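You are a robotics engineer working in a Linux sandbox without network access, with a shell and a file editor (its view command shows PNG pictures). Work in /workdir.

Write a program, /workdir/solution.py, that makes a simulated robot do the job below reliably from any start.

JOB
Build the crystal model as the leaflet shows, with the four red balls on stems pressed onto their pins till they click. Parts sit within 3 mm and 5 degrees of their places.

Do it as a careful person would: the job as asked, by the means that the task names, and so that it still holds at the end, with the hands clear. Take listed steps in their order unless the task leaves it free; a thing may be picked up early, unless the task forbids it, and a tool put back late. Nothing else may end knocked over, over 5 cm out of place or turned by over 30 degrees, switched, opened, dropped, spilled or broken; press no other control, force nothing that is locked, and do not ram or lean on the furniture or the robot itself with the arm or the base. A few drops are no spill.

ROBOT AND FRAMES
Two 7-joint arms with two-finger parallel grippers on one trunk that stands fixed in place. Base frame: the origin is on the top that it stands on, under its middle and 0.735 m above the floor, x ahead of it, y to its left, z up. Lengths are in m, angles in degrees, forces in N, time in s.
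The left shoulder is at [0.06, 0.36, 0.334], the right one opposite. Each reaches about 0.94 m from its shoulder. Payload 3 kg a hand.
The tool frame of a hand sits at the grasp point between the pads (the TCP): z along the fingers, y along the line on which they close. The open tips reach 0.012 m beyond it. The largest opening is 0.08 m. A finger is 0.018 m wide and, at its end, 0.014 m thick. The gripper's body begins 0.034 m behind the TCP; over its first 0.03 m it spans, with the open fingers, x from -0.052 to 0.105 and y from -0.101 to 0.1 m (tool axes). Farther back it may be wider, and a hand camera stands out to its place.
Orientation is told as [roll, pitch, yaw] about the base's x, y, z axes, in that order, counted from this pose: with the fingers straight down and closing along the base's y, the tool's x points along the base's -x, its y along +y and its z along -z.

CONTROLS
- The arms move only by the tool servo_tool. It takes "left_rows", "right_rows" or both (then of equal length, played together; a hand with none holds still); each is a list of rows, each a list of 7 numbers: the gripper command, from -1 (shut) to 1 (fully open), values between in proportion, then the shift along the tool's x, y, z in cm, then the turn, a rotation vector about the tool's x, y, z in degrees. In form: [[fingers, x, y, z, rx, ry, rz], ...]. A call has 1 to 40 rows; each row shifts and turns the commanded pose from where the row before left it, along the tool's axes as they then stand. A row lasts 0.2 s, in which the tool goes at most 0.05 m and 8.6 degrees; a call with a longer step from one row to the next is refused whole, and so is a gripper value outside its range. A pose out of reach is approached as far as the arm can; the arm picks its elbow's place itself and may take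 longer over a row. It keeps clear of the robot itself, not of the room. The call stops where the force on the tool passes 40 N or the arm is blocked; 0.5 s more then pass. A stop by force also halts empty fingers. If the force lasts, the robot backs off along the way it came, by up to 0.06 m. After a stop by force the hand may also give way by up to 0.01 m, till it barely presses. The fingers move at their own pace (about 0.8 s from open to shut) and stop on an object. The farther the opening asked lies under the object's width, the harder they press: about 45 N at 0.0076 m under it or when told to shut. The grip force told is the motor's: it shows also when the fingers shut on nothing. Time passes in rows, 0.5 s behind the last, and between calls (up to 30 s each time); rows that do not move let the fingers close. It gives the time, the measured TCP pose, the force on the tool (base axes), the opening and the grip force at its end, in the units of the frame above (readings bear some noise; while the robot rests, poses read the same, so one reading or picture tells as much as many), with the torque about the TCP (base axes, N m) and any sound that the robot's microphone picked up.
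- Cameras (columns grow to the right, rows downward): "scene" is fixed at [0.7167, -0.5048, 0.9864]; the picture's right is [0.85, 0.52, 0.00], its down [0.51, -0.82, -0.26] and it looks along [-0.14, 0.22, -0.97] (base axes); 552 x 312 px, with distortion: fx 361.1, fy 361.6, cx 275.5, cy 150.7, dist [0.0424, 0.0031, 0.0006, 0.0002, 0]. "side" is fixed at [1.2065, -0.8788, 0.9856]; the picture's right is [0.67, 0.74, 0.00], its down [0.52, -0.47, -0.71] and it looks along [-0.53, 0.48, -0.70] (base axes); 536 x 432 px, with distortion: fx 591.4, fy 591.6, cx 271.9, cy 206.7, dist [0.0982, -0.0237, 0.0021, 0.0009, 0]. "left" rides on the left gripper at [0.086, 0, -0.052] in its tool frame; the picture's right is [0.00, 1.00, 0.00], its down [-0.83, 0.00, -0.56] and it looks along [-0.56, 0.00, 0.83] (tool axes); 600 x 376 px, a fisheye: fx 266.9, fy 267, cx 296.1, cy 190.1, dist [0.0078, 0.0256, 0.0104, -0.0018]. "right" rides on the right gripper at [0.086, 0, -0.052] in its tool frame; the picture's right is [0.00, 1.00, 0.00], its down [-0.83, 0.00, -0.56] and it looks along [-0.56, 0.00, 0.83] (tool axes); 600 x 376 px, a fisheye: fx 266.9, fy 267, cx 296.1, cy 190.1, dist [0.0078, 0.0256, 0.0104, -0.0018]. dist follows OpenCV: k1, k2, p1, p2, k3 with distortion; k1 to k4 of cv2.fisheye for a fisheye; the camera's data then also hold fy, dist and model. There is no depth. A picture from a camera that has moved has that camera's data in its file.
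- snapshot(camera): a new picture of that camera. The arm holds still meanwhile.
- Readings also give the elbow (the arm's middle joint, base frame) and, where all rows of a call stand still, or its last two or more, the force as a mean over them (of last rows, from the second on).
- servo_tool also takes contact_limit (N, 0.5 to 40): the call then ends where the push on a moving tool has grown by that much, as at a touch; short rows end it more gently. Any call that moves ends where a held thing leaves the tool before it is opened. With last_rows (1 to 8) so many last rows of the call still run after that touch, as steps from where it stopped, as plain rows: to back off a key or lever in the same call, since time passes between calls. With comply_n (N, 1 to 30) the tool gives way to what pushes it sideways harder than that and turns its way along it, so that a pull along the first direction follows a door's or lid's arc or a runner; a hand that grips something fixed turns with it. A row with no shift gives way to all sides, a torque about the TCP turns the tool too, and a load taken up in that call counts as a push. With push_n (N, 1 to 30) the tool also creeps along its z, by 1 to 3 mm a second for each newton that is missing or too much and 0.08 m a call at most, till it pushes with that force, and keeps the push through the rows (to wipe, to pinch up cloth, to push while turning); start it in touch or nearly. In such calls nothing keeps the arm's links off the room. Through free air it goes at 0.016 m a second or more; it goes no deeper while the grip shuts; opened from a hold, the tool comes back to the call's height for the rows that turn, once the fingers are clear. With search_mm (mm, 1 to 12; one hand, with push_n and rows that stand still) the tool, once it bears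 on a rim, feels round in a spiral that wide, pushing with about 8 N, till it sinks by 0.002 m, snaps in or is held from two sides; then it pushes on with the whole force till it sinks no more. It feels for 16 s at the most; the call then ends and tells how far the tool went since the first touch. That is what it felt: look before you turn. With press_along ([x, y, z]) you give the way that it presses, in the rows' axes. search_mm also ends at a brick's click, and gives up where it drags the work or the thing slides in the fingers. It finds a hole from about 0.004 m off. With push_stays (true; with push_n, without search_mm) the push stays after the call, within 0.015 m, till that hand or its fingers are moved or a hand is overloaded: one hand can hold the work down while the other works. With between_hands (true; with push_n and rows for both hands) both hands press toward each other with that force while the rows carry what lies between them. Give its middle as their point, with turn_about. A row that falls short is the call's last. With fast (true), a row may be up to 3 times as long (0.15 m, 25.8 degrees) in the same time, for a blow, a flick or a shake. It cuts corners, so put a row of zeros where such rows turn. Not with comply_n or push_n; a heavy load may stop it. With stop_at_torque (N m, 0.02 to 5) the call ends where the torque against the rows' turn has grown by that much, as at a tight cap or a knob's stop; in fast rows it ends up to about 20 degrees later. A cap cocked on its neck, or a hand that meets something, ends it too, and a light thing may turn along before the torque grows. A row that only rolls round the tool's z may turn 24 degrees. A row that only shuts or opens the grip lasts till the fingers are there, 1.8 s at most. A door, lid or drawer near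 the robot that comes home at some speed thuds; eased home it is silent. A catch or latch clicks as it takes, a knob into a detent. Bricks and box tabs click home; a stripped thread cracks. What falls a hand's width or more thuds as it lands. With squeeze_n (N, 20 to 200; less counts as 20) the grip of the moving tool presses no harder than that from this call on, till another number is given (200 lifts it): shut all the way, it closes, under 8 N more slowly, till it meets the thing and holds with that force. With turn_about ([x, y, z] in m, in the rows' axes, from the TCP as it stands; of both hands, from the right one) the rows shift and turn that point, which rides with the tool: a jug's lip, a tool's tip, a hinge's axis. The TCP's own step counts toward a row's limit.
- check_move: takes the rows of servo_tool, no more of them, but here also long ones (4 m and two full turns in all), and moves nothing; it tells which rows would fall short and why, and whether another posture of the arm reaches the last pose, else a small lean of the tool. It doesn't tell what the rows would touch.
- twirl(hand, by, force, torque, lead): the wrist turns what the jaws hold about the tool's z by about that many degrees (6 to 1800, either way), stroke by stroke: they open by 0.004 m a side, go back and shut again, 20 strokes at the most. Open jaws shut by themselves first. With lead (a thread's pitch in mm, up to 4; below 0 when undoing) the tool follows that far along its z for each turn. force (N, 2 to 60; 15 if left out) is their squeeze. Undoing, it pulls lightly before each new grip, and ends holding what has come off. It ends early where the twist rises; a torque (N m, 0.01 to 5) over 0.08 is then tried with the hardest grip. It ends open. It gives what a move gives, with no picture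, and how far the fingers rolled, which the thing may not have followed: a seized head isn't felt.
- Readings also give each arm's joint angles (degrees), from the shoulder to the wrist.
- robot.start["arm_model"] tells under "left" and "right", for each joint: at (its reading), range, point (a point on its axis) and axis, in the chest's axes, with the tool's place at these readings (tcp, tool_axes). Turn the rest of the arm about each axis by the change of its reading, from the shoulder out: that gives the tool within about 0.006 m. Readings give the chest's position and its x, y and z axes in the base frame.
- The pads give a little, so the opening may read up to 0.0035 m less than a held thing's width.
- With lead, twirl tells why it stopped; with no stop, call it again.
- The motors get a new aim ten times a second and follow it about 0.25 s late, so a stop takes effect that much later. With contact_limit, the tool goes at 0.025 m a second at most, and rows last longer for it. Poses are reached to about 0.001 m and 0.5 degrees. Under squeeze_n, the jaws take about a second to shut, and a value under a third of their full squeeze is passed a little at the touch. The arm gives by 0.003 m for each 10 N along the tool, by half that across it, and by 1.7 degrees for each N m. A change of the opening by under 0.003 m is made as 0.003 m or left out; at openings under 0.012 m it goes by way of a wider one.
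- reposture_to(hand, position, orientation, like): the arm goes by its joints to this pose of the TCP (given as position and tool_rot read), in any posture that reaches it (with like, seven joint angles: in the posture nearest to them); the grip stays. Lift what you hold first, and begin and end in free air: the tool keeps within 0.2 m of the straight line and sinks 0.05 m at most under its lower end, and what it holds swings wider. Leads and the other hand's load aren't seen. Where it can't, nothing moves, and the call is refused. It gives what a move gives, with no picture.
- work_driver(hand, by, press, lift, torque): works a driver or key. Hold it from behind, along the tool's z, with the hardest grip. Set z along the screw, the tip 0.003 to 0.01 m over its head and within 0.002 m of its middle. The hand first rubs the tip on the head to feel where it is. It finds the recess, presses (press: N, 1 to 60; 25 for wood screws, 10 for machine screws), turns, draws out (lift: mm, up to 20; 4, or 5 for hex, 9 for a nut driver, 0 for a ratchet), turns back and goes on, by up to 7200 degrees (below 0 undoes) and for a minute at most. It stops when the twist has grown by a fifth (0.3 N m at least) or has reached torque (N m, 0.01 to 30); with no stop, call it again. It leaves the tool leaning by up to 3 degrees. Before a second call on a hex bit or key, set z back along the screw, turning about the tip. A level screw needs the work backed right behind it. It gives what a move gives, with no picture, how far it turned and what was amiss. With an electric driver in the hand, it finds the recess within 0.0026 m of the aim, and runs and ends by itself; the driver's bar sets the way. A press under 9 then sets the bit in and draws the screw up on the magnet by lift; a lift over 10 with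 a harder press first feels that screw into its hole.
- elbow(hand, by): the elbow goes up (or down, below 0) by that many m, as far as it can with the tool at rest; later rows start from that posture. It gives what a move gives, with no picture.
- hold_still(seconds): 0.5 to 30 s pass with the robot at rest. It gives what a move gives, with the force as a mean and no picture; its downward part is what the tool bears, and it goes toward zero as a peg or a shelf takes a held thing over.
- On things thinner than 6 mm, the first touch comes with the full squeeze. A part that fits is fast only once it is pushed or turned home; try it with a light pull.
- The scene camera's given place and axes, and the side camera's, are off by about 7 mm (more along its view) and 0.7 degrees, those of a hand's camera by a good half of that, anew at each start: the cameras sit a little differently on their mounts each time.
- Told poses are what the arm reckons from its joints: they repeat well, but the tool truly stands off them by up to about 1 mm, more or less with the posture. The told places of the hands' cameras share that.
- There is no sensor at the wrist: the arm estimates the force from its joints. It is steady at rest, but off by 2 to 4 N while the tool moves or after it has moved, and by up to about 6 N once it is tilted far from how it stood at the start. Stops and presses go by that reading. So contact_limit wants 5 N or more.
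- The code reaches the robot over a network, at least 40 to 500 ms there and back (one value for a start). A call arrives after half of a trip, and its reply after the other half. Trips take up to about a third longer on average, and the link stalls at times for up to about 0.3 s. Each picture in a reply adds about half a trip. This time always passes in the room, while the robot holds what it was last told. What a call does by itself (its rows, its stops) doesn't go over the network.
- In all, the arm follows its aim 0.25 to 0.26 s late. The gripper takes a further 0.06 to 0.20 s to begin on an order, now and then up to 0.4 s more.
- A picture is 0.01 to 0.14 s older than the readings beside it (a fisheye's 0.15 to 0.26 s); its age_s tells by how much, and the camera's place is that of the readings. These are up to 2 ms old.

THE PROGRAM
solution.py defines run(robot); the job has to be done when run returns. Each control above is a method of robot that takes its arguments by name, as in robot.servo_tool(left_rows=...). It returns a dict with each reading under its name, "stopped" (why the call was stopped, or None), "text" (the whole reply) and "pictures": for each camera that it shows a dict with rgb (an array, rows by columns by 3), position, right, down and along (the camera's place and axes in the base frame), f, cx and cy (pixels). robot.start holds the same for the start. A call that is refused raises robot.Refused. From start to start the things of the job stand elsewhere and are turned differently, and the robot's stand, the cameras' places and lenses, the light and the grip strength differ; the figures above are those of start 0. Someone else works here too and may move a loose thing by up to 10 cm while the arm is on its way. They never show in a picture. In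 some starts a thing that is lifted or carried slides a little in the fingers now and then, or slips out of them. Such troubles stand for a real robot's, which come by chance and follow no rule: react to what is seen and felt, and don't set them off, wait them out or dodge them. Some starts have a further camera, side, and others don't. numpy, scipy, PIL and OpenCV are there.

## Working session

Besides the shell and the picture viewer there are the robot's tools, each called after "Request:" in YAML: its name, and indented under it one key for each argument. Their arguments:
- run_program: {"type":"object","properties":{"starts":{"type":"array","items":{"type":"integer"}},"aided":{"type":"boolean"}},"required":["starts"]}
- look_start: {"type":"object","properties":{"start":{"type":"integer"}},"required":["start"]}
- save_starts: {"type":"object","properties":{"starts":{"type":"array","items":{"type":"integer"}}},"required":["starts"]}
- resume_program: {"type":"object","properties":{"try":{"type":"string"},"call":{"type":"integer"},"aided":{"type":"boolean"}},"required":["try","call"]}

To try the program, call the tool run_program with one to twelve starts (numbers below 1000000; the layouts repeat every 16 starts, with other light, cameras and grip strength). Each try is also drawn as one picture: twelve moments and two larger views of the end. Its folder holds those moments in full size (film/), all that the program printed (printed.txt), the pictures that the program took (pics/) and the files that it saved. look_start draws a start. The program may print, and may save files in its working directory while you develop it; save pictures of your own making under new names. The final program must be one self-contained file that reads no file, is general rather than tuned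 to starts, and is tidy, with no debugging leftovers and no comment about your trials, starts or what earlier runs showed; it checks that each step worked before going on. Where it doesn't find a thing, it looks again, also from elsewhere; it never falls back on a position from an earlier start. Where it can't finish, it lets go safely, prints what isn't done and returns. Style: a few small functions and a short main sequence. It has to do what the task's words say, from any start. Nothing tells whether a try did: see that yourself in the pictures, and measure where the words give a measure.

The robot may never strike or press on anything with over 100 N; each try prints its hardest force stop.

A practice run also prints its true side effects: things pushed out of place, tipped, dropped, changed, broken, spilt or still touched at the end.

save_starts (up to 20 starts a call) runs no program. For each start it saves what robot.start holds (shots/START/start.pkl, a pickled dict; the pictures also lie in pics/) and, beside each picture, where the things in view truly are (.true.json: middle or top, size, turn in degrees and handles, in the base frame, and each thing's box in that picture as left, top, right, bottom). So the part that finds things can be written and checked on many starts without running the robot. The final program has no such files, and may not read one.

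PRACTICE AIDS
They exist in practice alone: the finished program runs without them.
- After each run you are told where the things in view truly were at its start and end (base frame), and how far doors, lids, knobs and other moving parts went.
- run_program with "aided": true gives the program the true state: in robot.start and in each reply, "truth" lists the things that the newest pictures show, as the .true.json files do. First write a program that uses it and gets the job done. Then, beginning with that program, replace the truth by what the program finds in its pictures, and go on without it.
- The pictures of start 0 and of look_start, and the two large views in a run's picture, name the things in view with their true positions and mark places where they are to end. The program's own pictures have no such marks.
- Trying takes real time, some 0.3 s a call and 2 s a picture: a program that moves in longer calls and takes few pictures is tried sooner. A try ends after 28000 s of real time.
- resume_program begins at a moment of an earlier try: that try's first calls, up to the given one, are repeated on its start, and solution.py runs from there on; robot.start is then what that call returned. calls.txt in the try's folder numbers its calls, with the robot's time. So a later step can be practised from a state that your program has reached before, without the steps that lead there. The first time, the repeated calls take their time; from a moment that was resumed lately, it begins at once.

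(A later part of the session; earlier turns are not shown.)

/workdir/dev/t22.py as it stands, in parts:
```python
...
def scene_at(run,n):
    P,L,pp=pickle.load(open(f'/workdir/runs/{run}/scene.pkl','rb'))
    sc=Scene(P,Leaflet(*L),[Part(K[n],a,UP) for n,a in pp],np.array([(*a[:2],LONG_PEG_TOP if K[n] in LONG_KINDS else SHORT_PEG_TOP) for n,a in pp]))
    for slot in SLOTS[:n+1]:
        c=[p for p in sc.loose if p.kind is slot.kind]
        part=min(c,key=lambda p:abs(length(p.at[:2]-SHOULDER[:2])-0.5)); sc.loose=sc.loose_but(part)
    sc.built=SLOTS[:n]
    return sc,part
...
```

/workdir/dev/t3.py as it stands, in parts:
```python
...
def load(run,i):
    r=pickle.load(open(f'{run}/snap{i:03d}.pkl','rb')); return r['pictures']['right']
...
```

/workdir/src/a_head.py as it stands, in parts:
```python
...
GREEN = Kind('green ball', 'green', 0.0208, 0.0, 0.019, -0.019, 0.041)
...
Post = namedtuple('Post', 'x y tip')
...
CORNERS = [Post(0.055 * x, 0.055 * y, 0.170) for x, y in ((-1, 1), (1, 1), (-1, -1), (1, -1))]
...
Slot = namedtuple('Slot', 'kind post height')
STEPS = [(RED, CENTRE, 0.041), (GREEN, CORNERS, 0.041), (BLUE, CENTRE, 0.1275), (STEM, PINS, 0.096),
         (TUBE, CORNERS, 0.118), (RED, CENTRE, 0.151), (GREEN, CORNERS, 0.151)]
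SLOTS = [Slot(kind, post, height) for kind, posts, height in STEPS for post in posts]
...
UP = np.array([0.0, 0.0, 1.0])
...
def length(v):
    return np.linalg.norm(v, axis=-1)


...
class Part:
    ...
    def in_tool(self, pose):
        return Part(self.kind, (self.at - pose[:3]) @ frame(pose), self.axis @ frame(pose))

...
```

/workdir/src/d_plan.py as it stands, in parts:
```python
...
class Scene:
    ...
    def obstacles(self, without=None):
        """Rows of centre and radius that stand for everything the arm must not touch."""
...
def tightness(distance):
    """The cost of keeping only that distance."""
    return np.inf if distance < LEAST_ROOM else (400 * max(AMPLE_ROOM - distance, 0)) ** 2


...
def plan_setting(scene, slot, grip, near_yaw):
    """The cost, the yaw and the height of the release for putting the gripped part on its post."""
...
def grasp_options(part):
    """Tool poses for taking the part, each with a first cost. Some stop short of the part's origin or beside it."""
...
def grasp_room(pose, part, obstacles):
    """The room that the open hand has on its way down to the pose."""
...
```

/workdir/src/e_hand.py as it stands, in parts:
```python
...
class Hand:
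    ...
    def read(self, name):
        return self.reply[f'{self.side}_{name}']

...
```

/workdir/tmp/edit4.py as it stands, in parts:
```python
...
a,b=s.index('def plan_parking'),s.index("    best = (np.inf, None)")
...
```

```bash
cd /workdir; ls shots; ls dev; cat dev/lib.py; cat dev/t22.py; cat dev/anom.py
```

```text
0
1
10
11
12
129
13
136
137
138
139
14
140
141
142
143
144
145
146
147
148
149
15
150
151
2
3
4
5
6
7
8
9
anom.py
build.py
cam0.py
common.py
drop_test.py
drops.py
e1.py
e2.py
e3.py
e4.py
e5.py
h5.py
lib.py
lowgrip.py
lying.py
m1.py
m2.py
m3.py
mont.py
park_test.py
shifts.py
slip_test.py
t1.py
t10.py
t11.py
t12.py
t13.py
t14.py
t15.py
t16.py
t17.py
t2.py
t20.py
t21.py
t22.py
t23.py
t24.py
t25.py
t26.py
t27.py
t28.py
t29.py
t2b.py
t3.py
t30.py
t4.py
t5.py
t6.py
t7.py
t8.py
t9.py
topple_test.py
import pickle,sys,time,os,glob,json
os.chdir('/workdir/tmp')
exec(''.join(open(f).read() for f in sorted(glob.glob('/workdir/src/*.py'))))
_LOG=sys.stdout
np.set_printoptions(suppress=True,linewidth=200)
def pic(f):
    j=json.load(open(f[:-4]+'.json')); j={k:(np.array(v) if isinstance(v,list) else v) for k,v in j.items()}
    j['rgb']=cv2.imread(f)[...,::-1].copy(); return j
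def pics(run): return [pic(f) for f in sorted(glob.glob(f'/workdir/runs/{run}/pics/*_right.png'),key=lambda f:int(f.split('/')[-1].split('_')[0]))][1:]
def calibrated(run):
    P=pics(run); f=f'cal_{run}.pkl'
    if not os.path.exists(f): pickle.dump(calibrate([View(p,np.zeros(6)) for p in P[:10]]),open(f,'wb'))
    m=pickle.load(open(f,'rb')); return [View(p,m) for p in P],m
def crop(view,outline,centre,half,scale,name):
    c=np.round(view.pixel(centre)).astype(int); x0,y0=max(c[0]-half,0),max(c[1]-half,0)
    im=cv2.resize(view.picture['rgb'][y0:y0+2*half,x0:x0+2*half,::-1],None,fx=scale,fy=scale,interpolation=cv2.INTER_CUBIC)
    for pts,_,seen,_ in outline:
        for p in view.pixel(pts)[seen]: cv2.circle(im,tuple(np.round(((p-[x0,y0]+0.5)*scale-0.5)*8).astype(int).tolist()),8,(255,0,255),-1,cv2.LINE_AA,3)
    if name: cv2.imwrite(name,im)
    return im
exec(open('/workdir/dev/lib.py').read())
_LOG=open('/dev/null','w')
import multiprocessing as mp
K={k.name:k for k in(GREEN,RED,BLUE,STEM,TUBE)}
T0=[]
EXTRA=[(t,0) for t in (120,130,140,150,160,-20,-30,-45,-60,-75,-90,-105,-120)]
def scene_at(run,n):
    P,L,pp=pickle.load(open(f'/workdir/runs/{run}/scene.pkl','rb'))
    sc=Scene(P,Leaflet(*L),[Part(K[n],a,UP) for n,a in pp],np.array([(*a[:2],LONG_PEG_TOP if K[n] in LONG_KINDS else SHORT_PEG_TOP) for n,a in pp]))
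    for slot in SLOTS[:n+1]:
        c=[p for p in sc.loose if p.kind is slot.kind]
        part=min(c,key=lambda p:abs(length(p.at[:2]-SHOULDER[:2])-0.5)); sc.loose=sc.loose_but(part)
    sc.built=SLOTS[:n]
    return sc,part
def feasible(sc,part):
    ob=sc.obstacles(part)
    for p in [part]+([part.flipped()] if part.kind is not STEM else []):
        for c,pose in sorted(grasp_options(p),key=lambda o:-o[0]):
            if grasp_room(pose,p,ob)>=LEAST_ROOM: return True
    return False
def one(seed):
    global TILTS
    r=np.random.default_rng(seed); n=r.choice([5,5,6,7,8,9,10,11,12,13])
    sc,src=scene_at('020_start%d'%r.integers(112,124),n); kind=src.kind
    ob=sc.obstacles()
    while True:
        xy=src.at[:2]+r.normal(0,0.05,2)+(r.random()<0.3)*r.random()*(sc.plate[:2]-src.at[:2])
        a=r.uniform(0,2*np.pi); ax=unit(np.array([np.cos(a),np.sin(a),{STEM:0.13,BLUE:0.24,TUBE:0}[kind]]))
        tray=length(sc.pegs[:,:2]-xy).min()<0.045
        part=Part(kind,np.zeros(3),ax); part.at=np.r_[xy,0]-part.middle(); part.at[2]+=TRAY_TOP*tray-part.lowest()
        s=part.spheres()
        if xy[1]>-0.43 and (length(s[:,None,:3]-ob[:,:3])-s[:,3:]-ob[:,3]).min()>-0.002 and not on_leaflet(sc.leaflet,part.middle()) and abs(xy-sc.plate[:2]).max()>0.09: break
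    standing=list(sc.loose); out=[]
    for extra in (0,):
        TILTS=T0+EXTRA*extra
        for clear in (0,1):
            sc.loose=[] if clear else standing
            out.append(feasible(sc,part))
    return kind.name,out,np.round(xy*1000)
if __name__=='__main__':
    with mp.Pool() as p: R=p.map(one,range(300))
    for k in (BLUE,STEM,TUBE):
        print(k.name,sum(r[0]==k.name for r in R),'now, clear, extra, both',np.mean([r[1] for r in R if r[0]==k.name],0).round(2))
    print([(r[0][:3],*r[2].tolist()) for r in R if not r[1][1]][:60])
import sys,glob,re
for d in sorted(glob.glob(f'/workdir/runs/{sys.argv[1]}_start*')):
    if len(sys.argv)>2 and d.split('start')[-1] not in sys.argv[2:]: continue
    L=[l.rstrip() for l in open(d+'/log.txt')]
    print('=====',d.split('/')[-1],'slots',sum(l.startswith('==') for l in L),L[-1][:40],'|',' '.join(open(d+'/printed.txt').read().split())[-150:] if 'Not done' in open(d+'/printed.txt').read() or 'Trace' in open(d+'/printed.txt').read() else '')
    head='';plan='';last=None;num='';miss=0
    for l in L:
        flag=False
        if '#' in l: num=l.split()[0]; continue
        if l.startswith('=='): head=' '.join(l.split()[1:3])+' t='+l.split()[-1]; continue
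        f=[float(x) for x in re.findall(r'-?\d+\.?\d*(?:e-?\d+)?',l)]
        t=l.split()[0]
        if t=='plan': plan=l[:l.index('cost')][6:]; last=None
        if t=='hover' and (max(map(abs,f[:2]))>2.5 or f[3]<0.45): flag=True; l=l[:l.index(' q ')]
        if t=='grip':
            if (last and max(abs(a-b) for a,b in zip(last,f[:3]))>2.6) or max(map(abs,f[3:6]))>2 or f[6]<0.42: flag=True
            last=f[:3]
        if t=='shut': last=f[:3]
        if t=='down' and f[0]>f[1]+4.5: flag=True; l=l[:l.index('[')]
        if t=='move' and not ('None None' in l and 80<f[2]<110) and 'None snap' not in l and 'None thud' not in l and 'force on the tool changed' not in l: flag=True; l=re.sub(r'miss.*?\] \[.*?\]','',l)
        if t=='drift' and f[1]>6: flag=True
        if t=='filled' and 0.4<f[0]<0.55: flag=True
        if t=='plate' and 'share' in l and f[-1]<0.45: flag=True
        if t in('short:','!'): flag=True
        if flag:
            if head: print(head,plan); head=''
            print('  ',num,l.strip().replace('(right hand): ','')[:150])
```

```bash
cd /workdir; cat > tmp/poses.py <<'E'
import pickle,glob,numpy as np
np.set_printoptions(suppress=True,linewidth=200,precision=3)
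for f in sorted(glob.glob('shots/*/start.pkl'),key=lambda f:int(f.split('/')[1])):
    s=pickle.load(open(f,'rb'))
    l=np.array(s['left_position']); r=np.array(s['right_position'])
    print(f.split('/')[1], l, np.array(s['left_tool_rot']), 'd %.3f'%np.hypot(l[0]-0.06,l[1]-0.36), '|', r, np.array(s['right_tool_rot']), np.array(s['chest position']))
E
python3 tmp/poses.py
```

```text
0 [0.586 0.035 0.271] [0.  0.1 0.3] d 0.618 | [ 0.443 -0.519  0.34 ] [0.  0.  0.1] [-0.    -0.     0.334]
1 [0.64  0.006 0.355] [ 0.  -0.1  0.1] d 0.680 | [ 0.377 -0.512  0.295] [0. 0. 0.] [-0.     0.     0.334]
2 [ 0.513 -0.071  0.336] [0. 0. 0.] d 0.625 | [ 0.318 -0.424  0.328] [ 0.   0.  -0.1] [ 0.    -0.     0.334]
3 [ 0.556 -0.027  0.341] [-0.1  0.   0.1] d 0.629 | [ 0.458 -0.463  0.355] [0.  0.  0.1] [-0.     0.     0.334]
4 [ 0.571 -0.061  0.334] [-0.1 -0.1  0.1] d 0.662 | [ 0.48  -0.47   0.279] [0. 0. 0.] [ 0.    -0.     0.334]
5 [ 0.587 -0.005  0.353] [0. 0. 0.] d 0.641 | [ 0.694 -0.36   0.24 ] [0. 0. 0.] [-0.     0.     0.334]
6 [ 0.556 -0.063  0.279] [0.  0.  0.1] d 0.652 | [ 0.433 -0.514  0.338] [0. 0. 0.] [ 0.    -0.     0.334]
7 [0.539 0.035 0.353] [0.  0.  0.1] d 0.579 | [ 0.35  -0.409  0.294] [0. 0. 0.] [-0.    -0.     0.334]
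8 [ 0.336 -0.005  0.262] [0.  0.  0.1] d 0.457 | [ 0.368 -0.411  0.338] [ 0.  -0.1  0. ] [-0.    -0.     0.334]
9 [ 0.564 -0.002  0.354] [0.  0.1 0. ] d 0.620 | [ 0.439 -0.538  0.343] [0.  0.1 0. ] [0.    0.    0.334]
10 [ 0.623 -0.016  0.275] [0. 0. 0.] d 0.677 | [ 0.422 -0.472  0.271] [0.  0.  0.1] [0.    0.    0.334]
11 [0.486 0.007 0.335] [-0.1 -0.2  0. ] d 0.553 | [ 0.455 -0.506  0.286] [0.  0.  0.1] [-0.     0.     0.334]
12 [ 0.54  -0.033  0.263] [0.  0.  0.1] d 0.620 | [ 0.496 -0.443  0.277] [ 0.   0.  -0.1] [-0.     0.     0.334]
13 [ 0.539 -0.072  0.333] [0. 0. 0.] d 0.645 | [ 0.38  -0.475  0.326] [ 0.1 -0.1  0. ] [0.    0.    0.334]
14 [0.336 0.01  0.26 ] [0.  0.  0.1] d 0.446 | [ 0.456 -0.525  0.335] [0. 0. 0.] [-0.     0.     0.334]
15 [ 0.484 -0.027  0.316] [0. 0. 0.] d 0.574 | [ 0.447 -0.526  0.347] [0.  0.  0.1] [-0.    -0.     0.334]
129 [ 0.646 -0.07   0.251] [0. 0. 0.] d 0.727 | [ 0.395 -0.41   0.341] [0.  0.  0.2] [-0.    -0.     0.334]
136 [ 0.543 -0.002  0.312] [0.  0.  0.1] d 0.604 | [ 0.395 -0.483  0.247] [0. 0. 0.] [-0.     0.     0.334]
137 [ 0.565 -0.009  0.32 ] [0. 0. 0.] d 0.625 | [ 0.446 -0.486  0.354] [ 0.  -0.1  0. ] [0.    0.    0.334]
138 [ 0.583 -0.004  0.345] [0. 0. 0.] d 0.637 | [ 0.354 -0.387  0.349] [-0.1  0.1  0.2] [0.    0.    0.334]
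139 [ 0.59  -0.006  0.336] [0. 0. 0.] d 0.644 | [ 0.485 -0.465  0.284] [0. 0. 0.] [-0.     0.     0.334]
140 [ 0.525 -0.029  0.315] [ 0.  -0.1  0.1] d 0.606 | [ 0.434 -0.42   0.343] [ 0.   0.  -0.1] [-0.    -0.     0.334]
141 [ 0.573 -0.074  0.303] [0. 0. 0.] d 0.672 | [ 0.455 -0.479  0.355] [0.2 0.  0. ] [0.    0.    0.334]
142 [ 0.624 -0.019  0.248] [0. 0. 0.] d 0.680 | [ 0.501 -0.448  0.267] [0.  0.  0.1] [ 0.    -0.     0.334]
143 [ 0.553 -0.089  0.339] [0. 0. 0.] d 0.667 | [ 0.431 -0.475  0.279] [ 0.  -0.1  0.2] [0.    0.    0.334]
144 [ 0.336 -0.003  0.247] [0. 0. 0.] d 0.456 | [ 0.448 -0.501  0.252] [0. 0. 0.] [-0.    -0.     0.334]
145 [0.485 0.002 0.329] [ 0.  -0.1  0. ] d 0.556 | [ 0.317 -0.471  0.308] [0. 0. 0.] [-0.     0.     0.334]
146 [ 0.595 -0.063  0.312] [0.  0.  0.1] d 0.682 | [ 0.4   -0.489  0.276] [0.1 0.  0.1] [0.    0.    0.334]
147 [ 0.553 -0.045  0.314] [0.  0.  0.1] d 0.639 | [ 0.399 -0.429  0.291] [0. 0. 0.] [-0.    -0.     0.334]
148 [ 0.592 -0.067  0.249] [0.  0.  0.1] d 0.682 | [ 0.447 -0.51   0.333] [0. 0. 0.] [-0.     0.     0.334]
149 [ 0.484 -0.033  0.268] [ 0.   0.  -0.1] d 0.578 | [ 0.694 -0.36   0.268] [0. 0. 0.] [-0.     0.     0.334]
150 [ 0.554 -0.079  0.33 ] [0.  0.  0.1] d 0.661 | [ 0.312 -0.417  0.337] [-0.1  0.   0. ] [0.    0.    0.334]
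151 [0.555 0.045 0.322] [0. 0. 0.] d 0.587 | [ 0.41  -0.496  0.354] [0. 0. 0.] [-0.    -0.     0.334]
```

```bash
cd /workdir; cat > tmp/things.py <<'E'
import json,glob,numpy as np
np.set_printoptions(suppress=True,linewidth=200,precision=3)
seen={}
for f in sorted(glob.glob('shots/*/pics/*.true.json')):
    j=json.load(open(f))
    L=j if isinstance(j,list) else j.get('things',j)
    for t in L:
        seen.setdefault(t['name'],[]).append(t)
for k,v in seen.items():
    print(k,len(v),{a:b for a,b in v[0].items() if a!='name'})
E
python3 tmp/things.py | cut -c1-260; cat tmp/edit1.py | head -20
```

```text
strontium ball 1056 {'centre': [0.689, -0.318, 0.027], 'size': [0.041, 0.041, 0.038], 'yaw': 2.0, 'tilt': 0, 'foot_top_z': [0.008, 0.046], 'box': [69, 171, 93, 196]}
spacer tube 528 {'centre': [0.209, -0.271, 0.044], 'size': [0.014, 0.014, 0.072], 'yaw': 5.0, 'tilt': 0, 'foot_top_z': [0.008, 0.08]}
oxygen ball 264 {'centre': [0.683, -0.174, 0.022], 'size': [0.031, 0.031, 0.027], 'yaw': 2.0, 'tilt': 0, 'foot_top_z': [0.008, 0.035], 'box': [140, 166, 162, 189]}
titanium ball 132 {'centre': [0.307, -0.262, 0.049], 'size': [0.034, 0.034, 0.083], 'yaw': 5.0, 'tilt': 0, 'foot_top_z': [0.008, 0.091]}
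oxygen stem 132 {'centre': [0.205, -0.191, 0.053], 'size': [0.032, 0.03, 0.09], 'yaw': 95.0, 'tilt': 0, 'foot_top_z': [0.008, 0.098]}
def rep(p,*pairs):
    s=open(p).read()
    for a,b in pairs:
        assert s.count(a)==1,(p,a,s.count(a))
        s=s.replace(a,b)
    open(p,'w').write(s)
rep('src/b_vision.py',
("""    return centre + kind.radius * (normals * np.sqrt(1 - sine ** 2) - sight * sine), normals, np.ones(48, bool), kind.colour
""","""    points = centre + kind.radius * (normals * np.sqrt(1 - sine ** 2) - sight * sine)
    return points, normals, np.ones(48, bool), kind.colour
"""),
("""        pieces.append(shaft_outline(on_plate(plate, post.x, post.y, np.linspace(0.05, post.tip - 0.003, 14)), ROD_RADIUS, eye))
""","""        spine = on_plate(plate, post.x, post.y, np.linspace(0.05, post.tip - 0.003, 14))
        pieces.append(shaft_outline(spine, ROD_RADIUS, eye))
"""),
("""    spread = np.r_[np.broadcast_to(shift, 3), lean, lean]
    values, share = fit_outline(lambda x, eye: part_outline(posed(x), eye), np.zeros(5), spread, views, reaches, **options)
""","""    start, spread = np.zeros(5), np.r_[np.broadcast_to(shift, 3), lean, lean]
    values, share = fit_outline(lambda x, eye: part_outline(posed(x), eye), start, spread, views, reaches, **options)
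"""))
```

```bash
cd /workdir; python3 dev/anom.py 024
```

```text
===== 024_start124 slots 19 real time 1.37e+03 cpu 99.6 | 
===== 024_start125 slots 19 real time 1.42e+03 cpu 94.7 | 
===== 024_start126 slots 19 real time 1.53e+03 cpu 94.9 | 
10 spacer t=510  spacer tube [414.5 -233.8 66.0] [19.6 -0.0 0.0] short 0 
   #37 move [495.3 -183.4 147.0] [60.1 0.58 0.19]  stopped in row 17 the force on the tool change None [-2.6 -2.0 -0.40] [25.1 3.7 -3.1 142.9 0.50 34.0 -38.4
   #37 down to 162 of 147
===== 024_start127 slots 19 real time 1.63e+03 cpu 119 | 
3 green t=157  green ball [805.2 -289.4 27.0] [50.4 -0.0 0.0] short 0 
   #11 move [494.9 -295.1 208.9] [60.0 0.24 0.03]  stopped in row 4 the held thing left the tool; None [-0.30 -0.30 -0.20] [3.0 44.1 3.4 73.5 -2.6 62.2 -43.8
   #11 ! setback: Setback the green ball is not in the fingers
   #11 ! survey 3 16 False
8 red t=422  red ball on a stem [275.0 -284.1 82.0] [49.4 50.0 0.0] short 0 
   #32 down to 109 of 96
   #33 down to 110 of 96
   #33 ! side [-1.9 2.5 1.1] axis [1.9 2.6 2.2] share 0.58
===== 024_start128 slots 19 real time 1.38e+03 cpu 94.2 | 
===== 024_start129 slots 0 real time 7.75 cpu 0.617 | , red ball on a stem, red ball on a stem, spacer tube, spacer tube, spacer tube, spacer tube, red ball, green ball, green ball, green ball, green ball
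    move [420.0 300.0 500.0] [-20.0 0.0 0.0]  None None [-0.60 -1.0 0.20] [36.8 48.3 -1.8 25.9 1.4 105.7 36.0]
    ! setback: Setback the arm did not get where it was sent (out of reach)
    move [420.0 300.0 500.0] [-20.0 0.0 0.0]  None None [-0.40 -1.0 -0.60] [36.8 49.3 -1.8 23.8 1.5 106.9 36.1]
    ! setback: Setback the arm did not get where it was sent (out of reach)
    move [420.0 300.0 500.0] [-20.0 0.0 0.0]  None None [0.50 -0.40 -0.70] [36.8 47.5 -1.7 26.7 1.4 105.8 36.0]
    ! setback: Setback the arm did not get where it was sent (out of reach)
    move [420.0 300.0 500.0] [-20.0 0.0 0.0]  None None [0.20 -0.20 -0.70] [36.9 46.3 -1.9 28.7 1.4 105.1 36.0]
    ! setback: Setback the arm did not get where it was sent (out of reach)
===== 024_start130 slots 19 real time 2.3e+03 cpu 212 | take it. Setback: no green ball is where the hand can take it. Not done, since no green ball is where the hand can take it. Still to go on: green ball
2 green t=138  green ball [715.8 -262.3 27.0] [38.5 -0.0 0.0] short 0 
   #8 move [605.2 -183.9 208.6] [59.9 0.31 0.17]  stopped in row 9 the held thing left the tool; thud [-0.10 -0.40 -2.3] [11.2 15.6 4.6 116.9 -1.7 47.9 -38.
   #8 ! setback: Setback the green ball is not in the fingers
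   #8 ! survey 2 17 False
9 red t=547  red ball on a stem [158.8 -274.3 82.0] [40.9 50.0 0.0] short 0 
   #36 down to 109 of 96
   #37 down to 109 of 96
   #37 ! side [0.18 0.81 -1.7] axis [2.8 0.78 3.4] share 0.75
17 green t=898  green ball [932.5 -264.2 27.0] [171.3 42.0 0.00] short 3.01 
   #65 move [494.6 -290.9 211.0] [120.1 42.9 -0.09]  stopped in row 5 the held thing left the tool; thud [0.30 0.90 -0.40] [1.4 45.9 5.3 77.6 -39.7 18.7 -134
   #65 ! setback: Setback the green ball is not in the fingers
   #65 ! survey 17 1 False
18 green t=1.02e+03  green ball [931.4 -336.3 27.0] [181.6 30.0 0.00] short 0 
   #68 ! setback: Setback no green ball is where the hand can take it
   #68 ! survey 18 0 False
   #68 ! setback: Setback no green ball is where the hand can take it
   #68 ! survey 18 0 False
   #68 ! setback: Setback no green ball is where the hand can take it
   #68 ! survey 18 0 False
   #68 ! setback: Setback no green ball is where the hand can take it
   #68 ! survey 18 0 False
   #68 ! setback: Setback no green ball is where the hand can take it
   #68 ! survey 18 1 False
   #68 ! setback: Setback no green ball is where the hand can take it
   #68 ! survey 18 0 False
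   #68 ! setback: Setback no green ball is where the hand can take it
   #68 ! survey 18 0 False
   #68 ! setback: Setback no green ball is where the hand can take it
   #68 ! survey 18 1 False
   #68 ! setback: Setback no green ball is where the hand can take it
   #68 ! survey 18 0 False
   #68 ! setback: Setback no green ball is where the hand can take it
===== 024_start131 slots 19 real time 1.49e+03 cpu 114 | 
3 green t=158  green ball [702.8 -284.3 27.0] [51.7 -0.0 0.0] short 0 
   #10 move [702.1 -284.5 86.9] [51.4 0.26 -0.09]  stopped in row 3 the held thing left the tool; None [0.80 -0.50 0.20] [5.8 36.1 1.1 104.9 -1.5 39.2 -43.7]
   #10 ! setback: Setback the green ball is not in the fingers
   #10 ! survey 3 16 False
10 spacer t=536  spacer tube [362.3 -307.7 66.0] [39.8 10.0 0.0] short 0 
   #36 ! slid [0.53 0.57 -14.9] 0.475 0.688
   #36 grip [-3.5 0.09 14.9] axis [0.54 -0.42 0.10] share 0.688 gap 13.1
===== 024_start132 slots 19 real time 1.68e+03 cpu 117 | 
9 red t=428  red ball on a stem [217.9 -212.1 82.0] [43.1 50.0 0.0] short 0 
   #34 down to 109 of 96
   #35 down to 109 of 96
   #35 ! side [1.0 3.3 -0.61] axis [-2.4 1.6 -2.9] share 0.776
18 green t=816  green ball [921.9 -339.9 27.0] [151.3 30.0 -0.00] short 0 
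   #66 move [605.7 -294.3 209.9] [60.0 30.1 -0.43]  stopped in row 13 the held thing left the tool thud [0.40 -3.8 -1.0] [10.8 20.5 -2.9 108.4 -38.4 46.6 -83
   #66 ! setback: Setback the green ball is not in the fingers
   #66 ! survey 18 1 False
===== 024_start133 slots 19 real time 1.54e+03 cpu 94.3 | 
13 spacer t=623  spacer tube [169.2 -360.5 66.0] [-0.25 70.0 0.0] short 6.01 
   #43 short: row 3, 4 (row 3: the arm would meet the robot's body; short by 0.021 m and 0.0 degrees; no clear posture reaches the last pose from here; it do
   #44 ! slid [-1.3 0.08 -4.8] 0.575 0.8
   #44 grip [0.96 0.06 11.9] axis [0.01 -0.11 0.02] share 0.8 gap 12.9
===== 024_start134 slots 19 real time 1.61e+03 cpu 104 | 
8 red t=374  red ball on a stem [246.3 -247.2 82.0] [46.2 50.0 -0.00] short 0 
   #31 ! side [1.6 -1.0 1.2] axis [5.6 2.8 6.7] share 0.833
12 spacer t=644  spacer tube [268.7 -326.2 66.0] [39.2 30.0 -0.00] short 0 
   #47 ! slid [0.78 0.77 -9.4] 0.438 0.766
   #47 grip [-5.9 0.14 7.8] axis [-0.08 -0.56 -0.05] share 0.766 gap 13.2
===== 024_start135 slots 19 real time 2.22e+03 cpu 207 | take it. Setback: no green ball is where the hand can take it. Not done, since no green ball is where the hand can take it. Still to go on: green ball
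4 green t=181  green ball [794.3 -223.8 27.0] [40.5 -0.0 0.0] short 0 
   #13 move [793.9 -223.7 87.0] [40.6 0.09 0.09]  stopped in row 3 the held thing left the tool; None [1.1 1.2 0.50] [11.4 52.7 -1.2 74.3 0.90 52.9 -30.4]
   #13 ! setback: Setback the green ball is not in the fingers
   #13 ! survey 4 15 False
13 spacer t=620  spacer tube [168.2 -321.7 66.0] [19.5 55.0 0.0] short 3.01 
   #44 short: row 3, 4 (row 3: the arm would meet the robot's body; short by 0.025 m and 0.0 degrees; another posture of the arm reaches the last pose)
   #44 drift [93.0 15.5]
   #44 move [399.4 -240.0 210.0] [19.5 65.0 0.0]  None None [3.5 1.4 0.30] [-83.8 19.1 95.3 166.0 -16.1 79.4 16.2]
   #44 ! setback: Setback the arm did not get where it was sent (out of reach)
   #44 ! survey 13 6 False
   #44 drift [46.7 6.8]
   #45 ! setback: Setback the arm did not get where it was sent (out of reach)
   #45 ! survey 13 6 False
18 green t=917  green ball [939.0 -228.4 27.0] [188.5 35.0 0.00] short 6.01 
   #61 move [933.2 -229.9 55.0] [188.6 34.9 0.06]  stopped in row 8 the held thing left the tool; None [-2.2 -1.0 1.0] [9.4 78.2 -1.8 44.8 3.1 22.2 -181.5]
   #61 ! setback: Setback the green ball is not in the fingers
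   #61 ! survey 18 1 False
   #61 ! setback: Setback no green ball is where the hand can take it
   #61 ! survey 18 1 False
   #61 ! setback: Setback no green ball is where the hand can take it
   #61 ! survey 18 1 False
   #61 ! setback: Setback no green ball is where the hand can take it
   #61 ! survey 18 1 False
   #61 ! setback: Setback no green ball is where the hand can take it
   #61 ! survey 18 1 False
   #61 ! setback: Setback no green ball is where the hand can take it
   #61 ! survey 18 1 False
   #61 ! setback: Setback no green ball is where the hand can take it
   #61 ! survey 18 1 False
   #61 ! setback: Setback no green ball is where the hand can take it
   #61 ! survey 18 1 False
   #61 ! setback: Setback no green ball is where the hand can take it
   #61 ! survey 18 1 False
   #61 ! setback: Setback no green ball is where the hand can take it
```

```bash
cd /workdir; nproc; cat > dev/t31.py <<'E'
exec(open('/workdir/dev/t22.py').read().split("if __name__")[0])
def cell(a):
    n,x,y=a
    sc,_=scene_at('024_start135',n)
    sc.loose=[]
    part=Part(GREEN,np.array([x,y,0.027]),UP)
    sc.pegs=sc.pegs[length(sc.pegs[:,:2]-part.at[:2])>0.03]
    ob=sc.obstacles(part); best=np.inf
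    for c,pose in sorted(grasp_options(part),key=lambda o:o[0]):
        if c>=best: break
        best=min(best,c+tightness(grasp_room(pose,part,ob)))
    return best
if __name__=='__main__':
    xs=np.arange(0.86,1.0,0.01); ys=np.arange(-0.40,-0.1,0.04)
    print(scene_at('024_start135',1)[0].plate)
    with mp.Pool() as p:
        for n in (1,15,18):
            R=np.reshape(p.map(cell,[(n,x,y) for y in ys for x in xs]),(len(ys),-1))
            print(n,xs.round(2)); 
            for y,r in zip(ys,R): print('%.2f'%y,r.round(0))
E
time python3 dev/t31.py
```

```text
2
[ 0.549424   -0.23974297  0.00113988]
1 [0.86 0.87 0.88 0.89 0.9  0.91 0.92 0.93 0.94 0.95 0.96 0.97 0.98 0.99 1.  ]
-0.40 [ 5.  5.  5.  7.  7.  7.  9.  9. 10. 14. 45. inf inf inf inf]
-0.36 [ 5.  5.  5.  7.  7.  7.  9.  9. 10. 13. 43. inf inf inf inf]
-0.32 [ 5.  5.  5.  7.  7.  7.  9.  9. 10. 14. 45. inf inf inf inf]
-0.28 [ 5.  5.  5.  7.  7.  7.  9.  9. 10. 16. inf inf inf inf inf]
-0.24 [ 5.  5.  7.  7.  7.  9.  9. 10. 13. 29. inf inf inf inf inf]
-0.20 [ 5.  5.  7.  7.  9.  9. 11. 11. 24. inf inf inf inf inf inf]
-0.16 [ 5.  7.  7.  8.  9.  9. 10. 16. inf inf inf inf inf inf inf]
-0.12 [ 7.  7.  8.  9.  9. 10. 15. 45. inf inf inf inf inf inf inf]
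15 [0.86 0.87 0.88 0.89 0.9  0.91 0.92 0.93 0.94 0.95 0.96 0.97 0.98 0.99 1.  ]
-0.40 [ 5.  5.  5.  7.  7.  7.  9.  9. 10. 14. 45. inf inf inf inf]
-0.36 [ 5.  5.  5.  7.  7.  7.  9.  9. 10. 13. 43. inf inf inf inf]
-0.32 [ 5.  5.  5.  7.  7.  7.  9.  9. 10. 14. 45. inf inf inf inf]
-0.28 [ 5.  5.  5.  7.  7.  7.  9.  9. 10. 16. inf inf inf inf inf]
-0.24 [ 5.  5.  7.  7.  7.  9.  9. 10. 13. 29. inf inf inf inf inf]
-0.20 [ 5.  5.  7.  7.  9.  9. 11. 11. 24. inf inf inf inf inf inf]
-0.16 [ 5.  7.  7.  8.  9.  9. 10. 16. inf inf inf inf inf inf inf]
-0.12 [ 7.  7.  8.  9.  9. 10. 15. 45. inf inf inf inf inf inf inf]
18 [0.86 0.87 0.88 0.89 0.9  0.91 0.92 0.93 0.94 0.95 0.96 0.97 0.98 0.99 1.  ]
-0.40 [ 5.  5.  5.  7.  7.  7.  9.  9. 10. 14. 45. inf inf inf inf]
-0.36 [ 5.  5.  5.  7.  7.  7.  9.  9. 10. 13. 43. inf inf inf inf]
-0.32 [ 5.  5.  5.  7.  7.  7.  9.  9. 10. 14. 45. inf inf inf inf]
-0.28 [ 5.  5.  5.  7.  7.  7.  9.  9. 10. 16. inf inf inf inf inf]
-0.24 [ 5.  5.  7.  7.  7.  9.  9. 10. 18. 44. inf inf inf inf inf]
-0.20 [ 5.  5.  7.  7.  9.  9. 11. 13. 44. inf inf inf inf inf inf]
-0.16 [ 5.  7.  7.  8.  9.  9. 10. 19. inf inf inf inf inf inf inf]
-0.12 [ 7.  7.  8.  9.  9. 10. 15. 45. inf inf inf inf inf inf inf]
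real	0m51.988s
user	1m36.876s
sys	0m0.272s
```

```bash
cd /workdir; cat dev/drops.py; ls runs | sed 's/_start.*//' | uniq -c | tr '\n' ' '; ls runs/024_start130; python3 dev/drops.py 2>&1 | tail -70
```

```text
import re,glob,collections,numpy as np
picks=collections.Counter(); runs=0
for f in sorted(glob.glob('/workdir/runs/0*/log.txt')):
    L=open(f).read().split('\n'); plan=None; runs+=1
    for i,l in enumerate(L):
        m=re.match(r'\s+plan (.*?) \[(.*?)\] \[(.*?)\]',l)
        if m: plan=(m[1],np.array(m[2].split(),float),np.array(m[3].split(),float))
        if l.startswith('    shut') and plan: picks[plan[0], int(round(plan[2][1]/10)*10)]+=1
        if l.startswith('=='): slot=l.split()[1]
        if ('left the tool' in l and 'move' in l) and plan:
            m=re.match(r'\s+move \[(.*?)\].*?miss \[(.*?)\].*row (\d+)',l)
            p=np.array(m[1].split(),float)+np.array(m[2].split(),float)
            print(f.split('/')[3],slot,plan[0],'tilt',plan[2][1],'moved',np.round(p-plan[1]),'row',m[3])
        if '! slid' in l and plan: print('      slid',f.split('/')[3],slot,plan[0],l.strip()[:50])
print(runs); print(sorted(picks.items()))
      1 002       1 003       1 004       6 005       1 006       1 007       2 008       3 009       4 010      10 011       4 012       2 013      12 014      12 015      10 016       4 017       4 018       3 019      12 020       2 021       6 022       6 023      12 024 calls.txt
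film
film.png
log.txt
o001.jpg
o002.jpg
o003.jpg
o004.jpg
o005.jpg
o006.jpg
o007.jpg
o008.jpg
o009.jpg
o010.jpg
o011.jpg
o012.jpg
o013.jpg
o014.jpg
o015.jpg
o016.jpg
o017.jpg
o018.jpg
o019.jpg
o020.jpg
o021.jpg
o022.jpg
o023.jpg
o024.jpg
o025.jpg
o026.jpg
o027.jpg
o028.jpg
o029.jpg
o030.jpg
o031.jpg
o032.jpg
o033.jpg
o034.jpg
o035.jpg
o036.jpg
o037.jpg
o038.jpg
o039.jpg
o040.jpg
o041.jpg
o042.jpg
o043.jpg
o044.jpg
o045.jpg
o046.jpg
o047.jpg
o048.jpg
o049.jpg
o050.jpg
o051.jpg
o052.jpg
o053.jpg
o054.jpg
o055.jpg
o056.jpg
o057.jpg
o058.jpg
o059.jpg
o060.jpg
o061.jpg
o062.jpg
o063.jpg
o064.jpg
o065.jpg
o066.jpg
o067.jpg
o068.jpg
pics
printed.txt
scene.pkl
side040.pkl
solution.py
010_start15 10 spacer tube tilt 0.0 moved [149.  79. 160.] row 4
011_start22 4 green ball tilt 0.0 moved [-0. -0. 61.] row 3
011_start31 2 green ball tilt 0.0 moved [-0.  1. 60.] row 3
014_start47 1 green ball tilt -0.0 moved [ -1.   0. 164.] row 4
      slid 014_start47 5 blue ball ! slid [-0.77 0.50 -11.2] 0.359 0.739
014_start48 16 green ball tilt -0.0 moved [-154.   30.  184.] row 9
014_start57 1 green ball tilt -0.0 moved [-1. -0. 60.] row 3
015_start58 1 green ball tilt -0.0 moved [ -1.   0. 180.] row 4
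015_start58 17 green ball tilt 30.0 moved [-42.  -3. 184.] row 6
015_start61 1 green ball tilt -0.0 moved [ -1.   1. 184.] row 5
      slid 015_start65 10 spacer tube ! slid [-0.13 0.56 -11.2] 0.469 0.641
      slid 015_start69 11 spacer tube ! slid [0.71 1.6 -7.1] 0.5 0.797
015_start74 0 red ball tilt -0.0 moved [-216.  -14.  141.] row 7
015_start74 0 red ball tilt -0.0 moved [-216.  -14.  186.] row 1
015_start74 6 red ball on a stem tilt -0.0 moved [ 1.  1. 28.] row 7
      slid 016_start102 2 green ball ! slid [-0.68 -0.58 -19.5] 0.02 0.656
016_start102 2 green ball tilt -0.0 moved [-118.   65.  170.] row 5
016_start106 2 green ball tilt -0.0 moved [-16.  17. 184.] row 6
      slid 016_start108 13 spacer tube ! slid [2.2 -0.08 -5.0] 0.431 0.5
016_start108 13 spacer tube tilt 0.63 moved [-44.  40. 246.] row 5
020_start114 5 blue ball tilt 30.0 moved [ 0.  0. 60.] row 3
020_start115 17 green ball tilt 30.0 moved [-5.  0. 35.] row 8
020_start119 2 green ball tilt -0.0 moved [ -1.   0. 182.] row 5
020_start119 5 blue ball tilt 30.0 moved [-0.  0. 60.] row 3
      slid 020_start122 4 green ball ! slid [0.24 0.38 -10.7] 0.0938 0.812
021_start114 16 green ball tilt 10.0 moved [ -1.   1. 179.] row 4
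      slid 021_start119 4 green ball ! slid [-0.06 0.97 -19.7] 0.111 0.781
021_start119 4 green ball tilt -0.0 moved [-190.  -71.  153.] row 8
022_start100 5 spacer tube tilt 10.0 moved [394.  52. 156.] row 28
022_start114 1 green ball tilt -0.0 moved [  0.   2. 182.] row 5
022_start114 3 green ball tilt -0.0 moved [  1.   2. 164.] row 4
022_start114 5 blue ball tilt -13.5 moved [-2.  3. 68.] row 3
023_start106 1 green ball tilt -0.0 moved [-0. -1. 60.] row 3
023_start106 5 blue ball tilt 29.0 moved [ 15.   2. 223.] row 5
      slid 023_start108 9 spacer tube ! slid [0.52 -0.13 -10.4] 0.453 0.516
      slid 023_start108 9 spacer tube ! slid [0.39 0.95 -16.7] 0.438 0.656
024_start127 3 green ball tilt -0.0 moved [ -2.  -0. 166.] row 4
024_start130 2 green ball tilt -0.0 moved [-88.  61. 183.] row 9
024_start130 17 green ball tilt 42.0 moved [-33.  -4. 214.] row 5
024_start131 3 green ball tilt -0.0 moved [-1.  0. 60.] row 3
      slid 024_start131 10 spacer tube ! slid [0.53 0.57 -14.9] 0.475 0.688
024_start132 18 green ball tilt 30.0 moved [-205.   15.  214.] row 13
      slid 024_start133 13 spacer tube ! slid [-1.3 0.08 -4.8] 0.575 0.8
      slid 024_start134 12 spacer tube ! slid [0.78 0.77 -9.4] 0.438 0.766
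024_start135 4 green ball tilt -0.0 moved [-0. -1. 61.] row 3
024_start135 18 green ball tilt 35.0 moved [-5. -1. 31.] row 8
108
[(('blue ball', -20), 1), (('blue ball', -10), 1), (('blue ball', 0), 3), (('blue ball', 10), 14), (('blue ball', 20), 39), (('blue ball', 30), 62), (('blue ball', 40), 2), (('blue ball', 50), 2), (('green ball', -30), 1), (('green ball', 0), 463), (('green ball', 10), 76), (('green ball', 20), 25), (('green ball', 30), 44), (('green ball', 40), 48), (('red ball', 0), 164), (('red ball on a stem', -10), 1), (('red ball on a stem', 0), 260), (('red ball on a stem', 10), 1), (('red ball on a stem', 20), 3), (('red ball on a stem', 30), 6), (('red ball on a stem', 40), 3), (('red ball on a stem', 50), 136), (('spacer tube', -10), 1), (('spacer tube', 0), 86), (('spacer tube', 10), 66), (('spacer tube', 20), 46), (('spacer tube', 30), 37), (('spacer tube', 40), 85), (('spacer tube', 50), 8), (('spacer tube', 60), 21), (('spacer tube', 70), 5)]
```

```bash
cd /workdir; cat > dev/t32.py <<'E'
exec(open('/workdir/dev/t22.py').read().split("if __name__")[0])
def cell(a):
    n,x,y=a
    sc,_=scene_at('024_start135',15)
    sc.loose=[]; sc.built=SLOTS[:15]+[SLOTS[k] for k in n]
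    part=Part(GREEN,np.array([x,y,0.027]),UP)
    sc.pegs=sc.pegs[length(sc.pegs[:,:2]-part.at[:2])>0.03]
    ob=sc.obstacles(part); best=np.inf
    for c,pose in sorted(grasp_options(part),key=lambda o:o[0]):
        if c>=best: break
        best=min(best,c+tightness(grasp_room(pose,part,ob)))
    return best
if __name__=='__main__':
    xs=np.arange(0.925,0.965,0.005); ys=np.arange(-0.32,-0.15,0.04)
    with mp.Pool() as p:
        for n in ((),(15,17),(16,),(18,)):
            R=np.reshape(p.map(cell,[(n,x,y) for y in ys for x in xs]),(len(ys),-1))
            print(n,xs.round(3)); 
            for y,r in zip(ys,R): print('%.2f'%y,r.round(0))
E
time python3 dev/t32.py
cat > tmp/far.py <<'E'
import pickle,glob,numpy as np
for f in sorted(glob.glob('/workdir/runs/02[04]*/scene.pkl')+glob.glob('/workdir/runs/01[45]*/scene.pkl')):
    P,L,pp=pickle.load(open(f,'rb'))
    d=sorted((np.hypot(a[0]-0.06,a[1]+0.36),a[0],a[1]) for n,a in pp)
    print(f.split('/')[3],np.round(d[-1],3),np.round(d[-2],3),np.round(d[0],3))
E
python3 tmp/far.py
```

```text
() [0.925 0.93  0.935 0.94  0.945 0.95  0.955 0.96 ]
-0.32 [ 9.  9. 10. 10. 10. 14. 23. 45.]
-0.28 [ 9.  9. 10. 10. 11. 16. 25. inf]
-0.24 [ 9. 10. 10. 13. 19. 29. inf inf]
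-0.20 [15. 11. 15. 24. 46. inf inf inf]
-0.16 [11. 16. 25. inf inf inf inf inf]
(15, 17) [0.925 0.93  0.935 0.94  0.945 0.95  0.955 0.96 ]
-0.32 [ 9.  9. 10. 10. 10. 14. 23. 45.]
-0.28 [ 9.  9. 10. 10. 11. 16. 25. inf]
-0.24 [ 9. 10. 10. 13. 19. 29. inf inf]
-0.20 [15. 11. 15. 24. 46. inf inf inf]
-0.16 [11. 16. 25. inf inf inf inf inf]
(16,) [0.925 0.93  0.935 0.94  0.945 0.95  0.955 0.96 ]
-0.32 [ 9.  9. 10. 10. 10. 14. 23. 45.]
-0.28 [ 9.  9. 10. 10. 12. 16. 25. inf]
-0.24 [ 9. 10. 11. 18. 26. 44. inf inf]
-0.20 [15. 13. 20. 44. inf inf inf inf]
-0.16 [12. 19. 42. inf inf inf inf inf]
(18,) [0.925 0.93  0.935 0.94  0.945 0.95  0.955 0.96 ]
-0.32 [ 9.  9. 10. 10. 10. 15. 23. 46.]
-0.28 [ 9.  9. 10. 10. 12. 16. 26. inf]
-0.24 [ 9. 10. 10. 13. 19. 29. inf inf]
-0.20 [15. 11. 15. 24. 46. inf inf inf]
-0.16 [11. 16. 25. inf inf inf inf inf]
014_start46 [ 0.89   0.947 -0.291] [ 0.874  0.923 -0.223] [ 0.194  0.22  -0.251]
014_start47 [ 0.897  0.956 -0.346] [ 0.893  0.949 -0.274] [ 0.146  0.206 -0.36 ]
014_start48 [ 0.851  0.902 -0.237] [ 0.846  0.905 -0.309] [ 0.174  0.209 -0.27 ]
014_start49 [ 0.843  0.901 -0.3  ] [ 0.842  0.902 -0.372] [ 0.131  0.186 -0.326]
014_start50 [ 0.878  0.933 -0.265] [ 0.872  0.932 -0.337] [ 0.127  0.187 -0.35 ]
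014_start51 [ 0.87   0.916 -0.204] [ 0.863  0.919 -0.276] [ 0.149  0.171 -0.261]
014_start52 [ 0.87   0.925 -0.27 ] [ 0.861  0.921 -0.342] [ 0.16   0.204 -0.292]
014_start53 [ 0.877  0.936 -0.314] [ 0.868  0.928 -0.386] [ 0.108  0.168 -0.361]
014_start54 [ 0.868  0.928 -0.323] [ 0.843  0.902 -0.39 ] [ 0.155  0.191 -0.278]
014_start55 [ 0.889  0.939 -0.229] [ 0.879  0.937 -0.301] [ 0.115  0.169 -0.321]
014_start56 [ 0.874  0.933 -0.319] [ 0.867  0.92  -0.248] [ 0.195  0.219 -0.246]
014_start57 [ 0.878  0.937 -0.38 ] [ 0.874  0.933 -0.308] [ 0.151  0.176 -0.264]
015_start58 [ 0.857  0.914 -0.292] [ 0.857  0.917 -0.364] [ 0.14   0.17  -0.273]
015_start59 [ 0.876  0.934 -0.296] [ 0.874  0.923 -0.224] [ 0.151  0.199 -0.3  ]
015_start60 [ 0.885  0.944 -0.32 ] [ 0.86   0.919 -0.388] [ 0.156  0.191 -0.277]
015_start61 [ 0.847  0.907 -0.374] [ 0.846  0.904 -0.302] [ 0.178  0.212 -0.268]
015_start63 [ 0.897  0.957 -0.344] [ 0.893  0.949 -0.272] [ 0.145  0.205 -0.361]
015_start65 [ 0.844  0.902 -0.296] [ 0.843  0.903 -0.368] [ 0.131  0.186 -0.326]
015_start66 [ 0.878  0.933 -0.267] [ 0.873  0.933 -0.339] [ 0.129  0.188 -0.35 ]
015_start69 [ 0.878  0.936 -0.313] [ 0.869  0.929 -0.385] [ 0.108  0.168 -0.361]
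015_start71 [ 0.887  0.937 -0.229] [ 0.877  0.935 -0.301] [ 0.114  0.167 -0.322]
015_start74 [ 0.856  0.914 -0.292] [ 0.856  0.916 -0.364] [ 0.139  0.169 -0.274]
015_start77 [ 0.847  0.906 -0.374] [ 0.846  0.904 -0.302] [ 0.177  0.211 -0.269]
015_start85 [ 0.878  0.937 -0.314] [ 0.869  0.929 -0.385] [ 0.109  0.169 -0.361]
020_start112 [ 0.85   0.901 -0.238] [ 0.846  0.904 -0.309] [ 0.174  0.21  -0.271]
020_start113 [ 0.843  0.901 -0.297] [ 0.842  0.902 -0.369] [ 0.129  0.184 -0.326]
020_start114 [ 0.877  0.933 -0.269] [ 0.872  0.931 -0.341] [ 0.127  0.187 -0.35 ]
020_start115 [ 0.87   0.916 -0.203] [ 0.863  0.919 -0.275] [ 0.15   0.171 -0.26 ]
020_start116 [ 0.871  0.926 -0.268] [ 0.862  0.922 -0.341] [ 0.16   0.205 -0.291]
020_start117 [ 0.878  0.937 -0.314] [ 0.869  0.929 -0.386] [ 0.109  0.169 -0.362]
020_start118 [ 0.868  0.927 -0.326] [ 0.842  0.902 -0.393] [ 0.155  0.191 -0.278]
020_start119 [ 0.888  0.939 -0.23 ] [ 0.878  0.936 -0.302] [ 0.115  0.168 -0.322]
020_start120 [ 0.874  0.933 -0.317] [ 0.867  0.919 -0.246] [ 0.196  0.219 -0.244]
020_start121 [ 0.879  0.938 -0.382] [ 0.875  0.933 -0.31 ] [ 0.152  0.177 -0.264]
020_start122 [ 0.858  0.916 -0.292] [ 0.858  0.918 -0.365] [ 0.139  0.17  -0.274]
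020_start123 [ 0.877  0.934 -0.296] [ 0.874  0.924 -0.224] [ 0.152  0.199 -0.3  ]
024_start124 [ 0.888  0.947 -0.321] [ 0.862  0.922 -0.388] [ 0.157  0.194 -0.279]
024_start125 [ 0.846  0.906 -0.374] [ 0.846  0.904 -0.302] [ 0.176  0.211 -0.268]
024_start126 [ 0.888  0.946 -0.289] [ 0.873  0.922 -0.221] [ 0.194  0.22  -0.25 ]
024_start127 [ 0.896  0.956 -0.345] [ 0.893  0.948 -0.274] [ 0.145  0.205 -0.36 ]
024_start128 [ 0.851  0.902 -0.237] [ 0.846  0.905 -0.31 ] [ 0.173  0.209 -0.271]
024_start130 [ 0.878  0.932 -0.264] [ 0.872  0.932 -0.336] [ 0.129  0.188 -0.349]
024_start131 [ 0.871  0.917 -0.204] [ 0.864  0.919 -0.276] [ 0.149  0.172 -0.262]
024_start132 [ 0.871  0.926 -0.268] [ 0.862  0.922 -0.34 ] [ 0.16   0.205 -0.291]
024_start133 [ 0.878  0.937 -0.313] [ 0.869  0.929 -0.384] [ 0.109  0.169 -0.36 ]
024_start134 [ 0.867  0.927 -0.325] [ 0.841  0.901 -0.392] [ 0.154  0.19  -0.276]
024_start135 [ 0.889  0.939 -0.228] [ 0.879  0.937 -0.3  ] [ 0.115  0.168 -0.322]
real	0m24.260s
user	0m45.943s
sys	0m0.095s
```

```bash
cd /workdir; cat > dev/t33.py <<'E'
exec(open('/workdir/dev/t22.py').read().split("if __name__")[0])
OLD=list(SLOTS)
def order(o):
    C=[Post(0.055*x,0.055*y,0.170) for x,y in o]
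    return [Slot(k,p,h) for k,ps,h in STEPS for p in (C if ps is CORNERS else ps)]
NEW=order(((-1,1),(-1,-1),(1,-1),(1,1)))
def one(a):
    run,S,n,tilt=a
    sc,_=scene_at(run,n); S=[OLD,NEW][S]; sc.built=S[:n]
    part=Part(S[n].kind,np.array([0.5,0,0.1]),UP); grip=part.in_tool(np.r_[part.at,45,tilt,0])
    return plan_setting(sc,S[n],grip,45)
if __name__=='__main__':
    with mp.Pool() as p:
        for ns,tilts in (((1,2,3,4),(0,10)),((10,11,12,13),(0,20,40,60,70)),((15,16,17,18),(0,30,42))):
            for tilt in tilts:
                for S in (0,1):
                    R=p.map(one,[('024_start135',S,n,tilt) for n in ns])
                    print(ns[0],tilt,S,' | '.join('%.1f %4.0f %.3f'%r for r in R))
E
time python3 dev/t33.py
```

```text
1 0 0 3.2   60 0.147 | 3.2   60 0.147 | 3.2   60 0.147 | 3.2   60 0.147
1 0 1 3.2   60 0.147 | 3.2   60 0.147 | 3.2   60 0.147 | 3.2   60 0.147
1 10 0 3.2   60 0.147 | 3.2   60 0.147 | 3.2   60 0.147 | 3.2   60 0.147
1 10 1 3.2   60 0.147 | 3.2   60 0.147 | 3.2   60 0.147 | 3.2   60 0.147
10 0 0 1.6   60 0.147 | 1.6   60 0.147 | 1.6   60 0.147 | 1.6   60 0.147
10 0 1 1.6   60 0.147 | 1.6   60 0.147 | 1.6   60 0.147 | 1.6   60 0.147
10 20 0 1.6   60 0.147 | 1.6   60 0.147 | 1.6   60 0.147 | 1.6   60 0.147
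10 20 1 1.6   60 0.147 | 1.6   60 0.147 | 1.6   60 0.147 | 1.6   60 0.147
10 40 0 1.5   45 0.142 | 1.3   60 0.137 | 2.2   75 0.162 | 1.5   45 0.142
10 40 1 1.5   45 0.142 | 2.2   75 0.162 | 1.5   45 0.142 | 1.3   60 0.137
10 60 0 1.8  135 0.118 | 0.9   45 0.122 | 2.7  -90 0.118 | 1.4    0 0.118
10 60 1 1.8  135 0.118 | 2.7  -90 0.118 | 1.4    0 0.118 | 0.9   45 0.122
10 70 0 2.0  150 0.118 | inf    0 0.000 | 2.7  -90 0.118 | 1.6  -15 0.118
10 70 1 2.0  150 0.118 | 2.7  -90 0.118 | 1.6  -15 0.118 | inf    0 0.000
15 0 0 0.1   60 0.151 | 0.1   60 0.151 | 0.1   60 0.151 | 0.1   60 0.151
15 0 1 0.1   60 0.151 | 0.1   60 0.151 | 0.1   60 0.151 | 0.1   60 0.151
15 30 0 0.1   60 0.151 | 0.1   60 0.151 | 0.5   75 0.157 | 0.1   60 0.151
15 30 1 0.1   60 0.151 | 0.5   75 0.157 | 0.1   60 0.151 | 0.1   60 0.151
15 42 0 0.1   45 0.151 | 0.1   60 0.151 | 0.7   90 0.157 | 0.1   45 0.151
15 42 1 0.1   45 0.151 | 0.7   90 0.157 | 0.1   45 0.151 | 0.1   60 0.151
real	0m6.578s
user	0m12.275s
sys	0m0.074s
```

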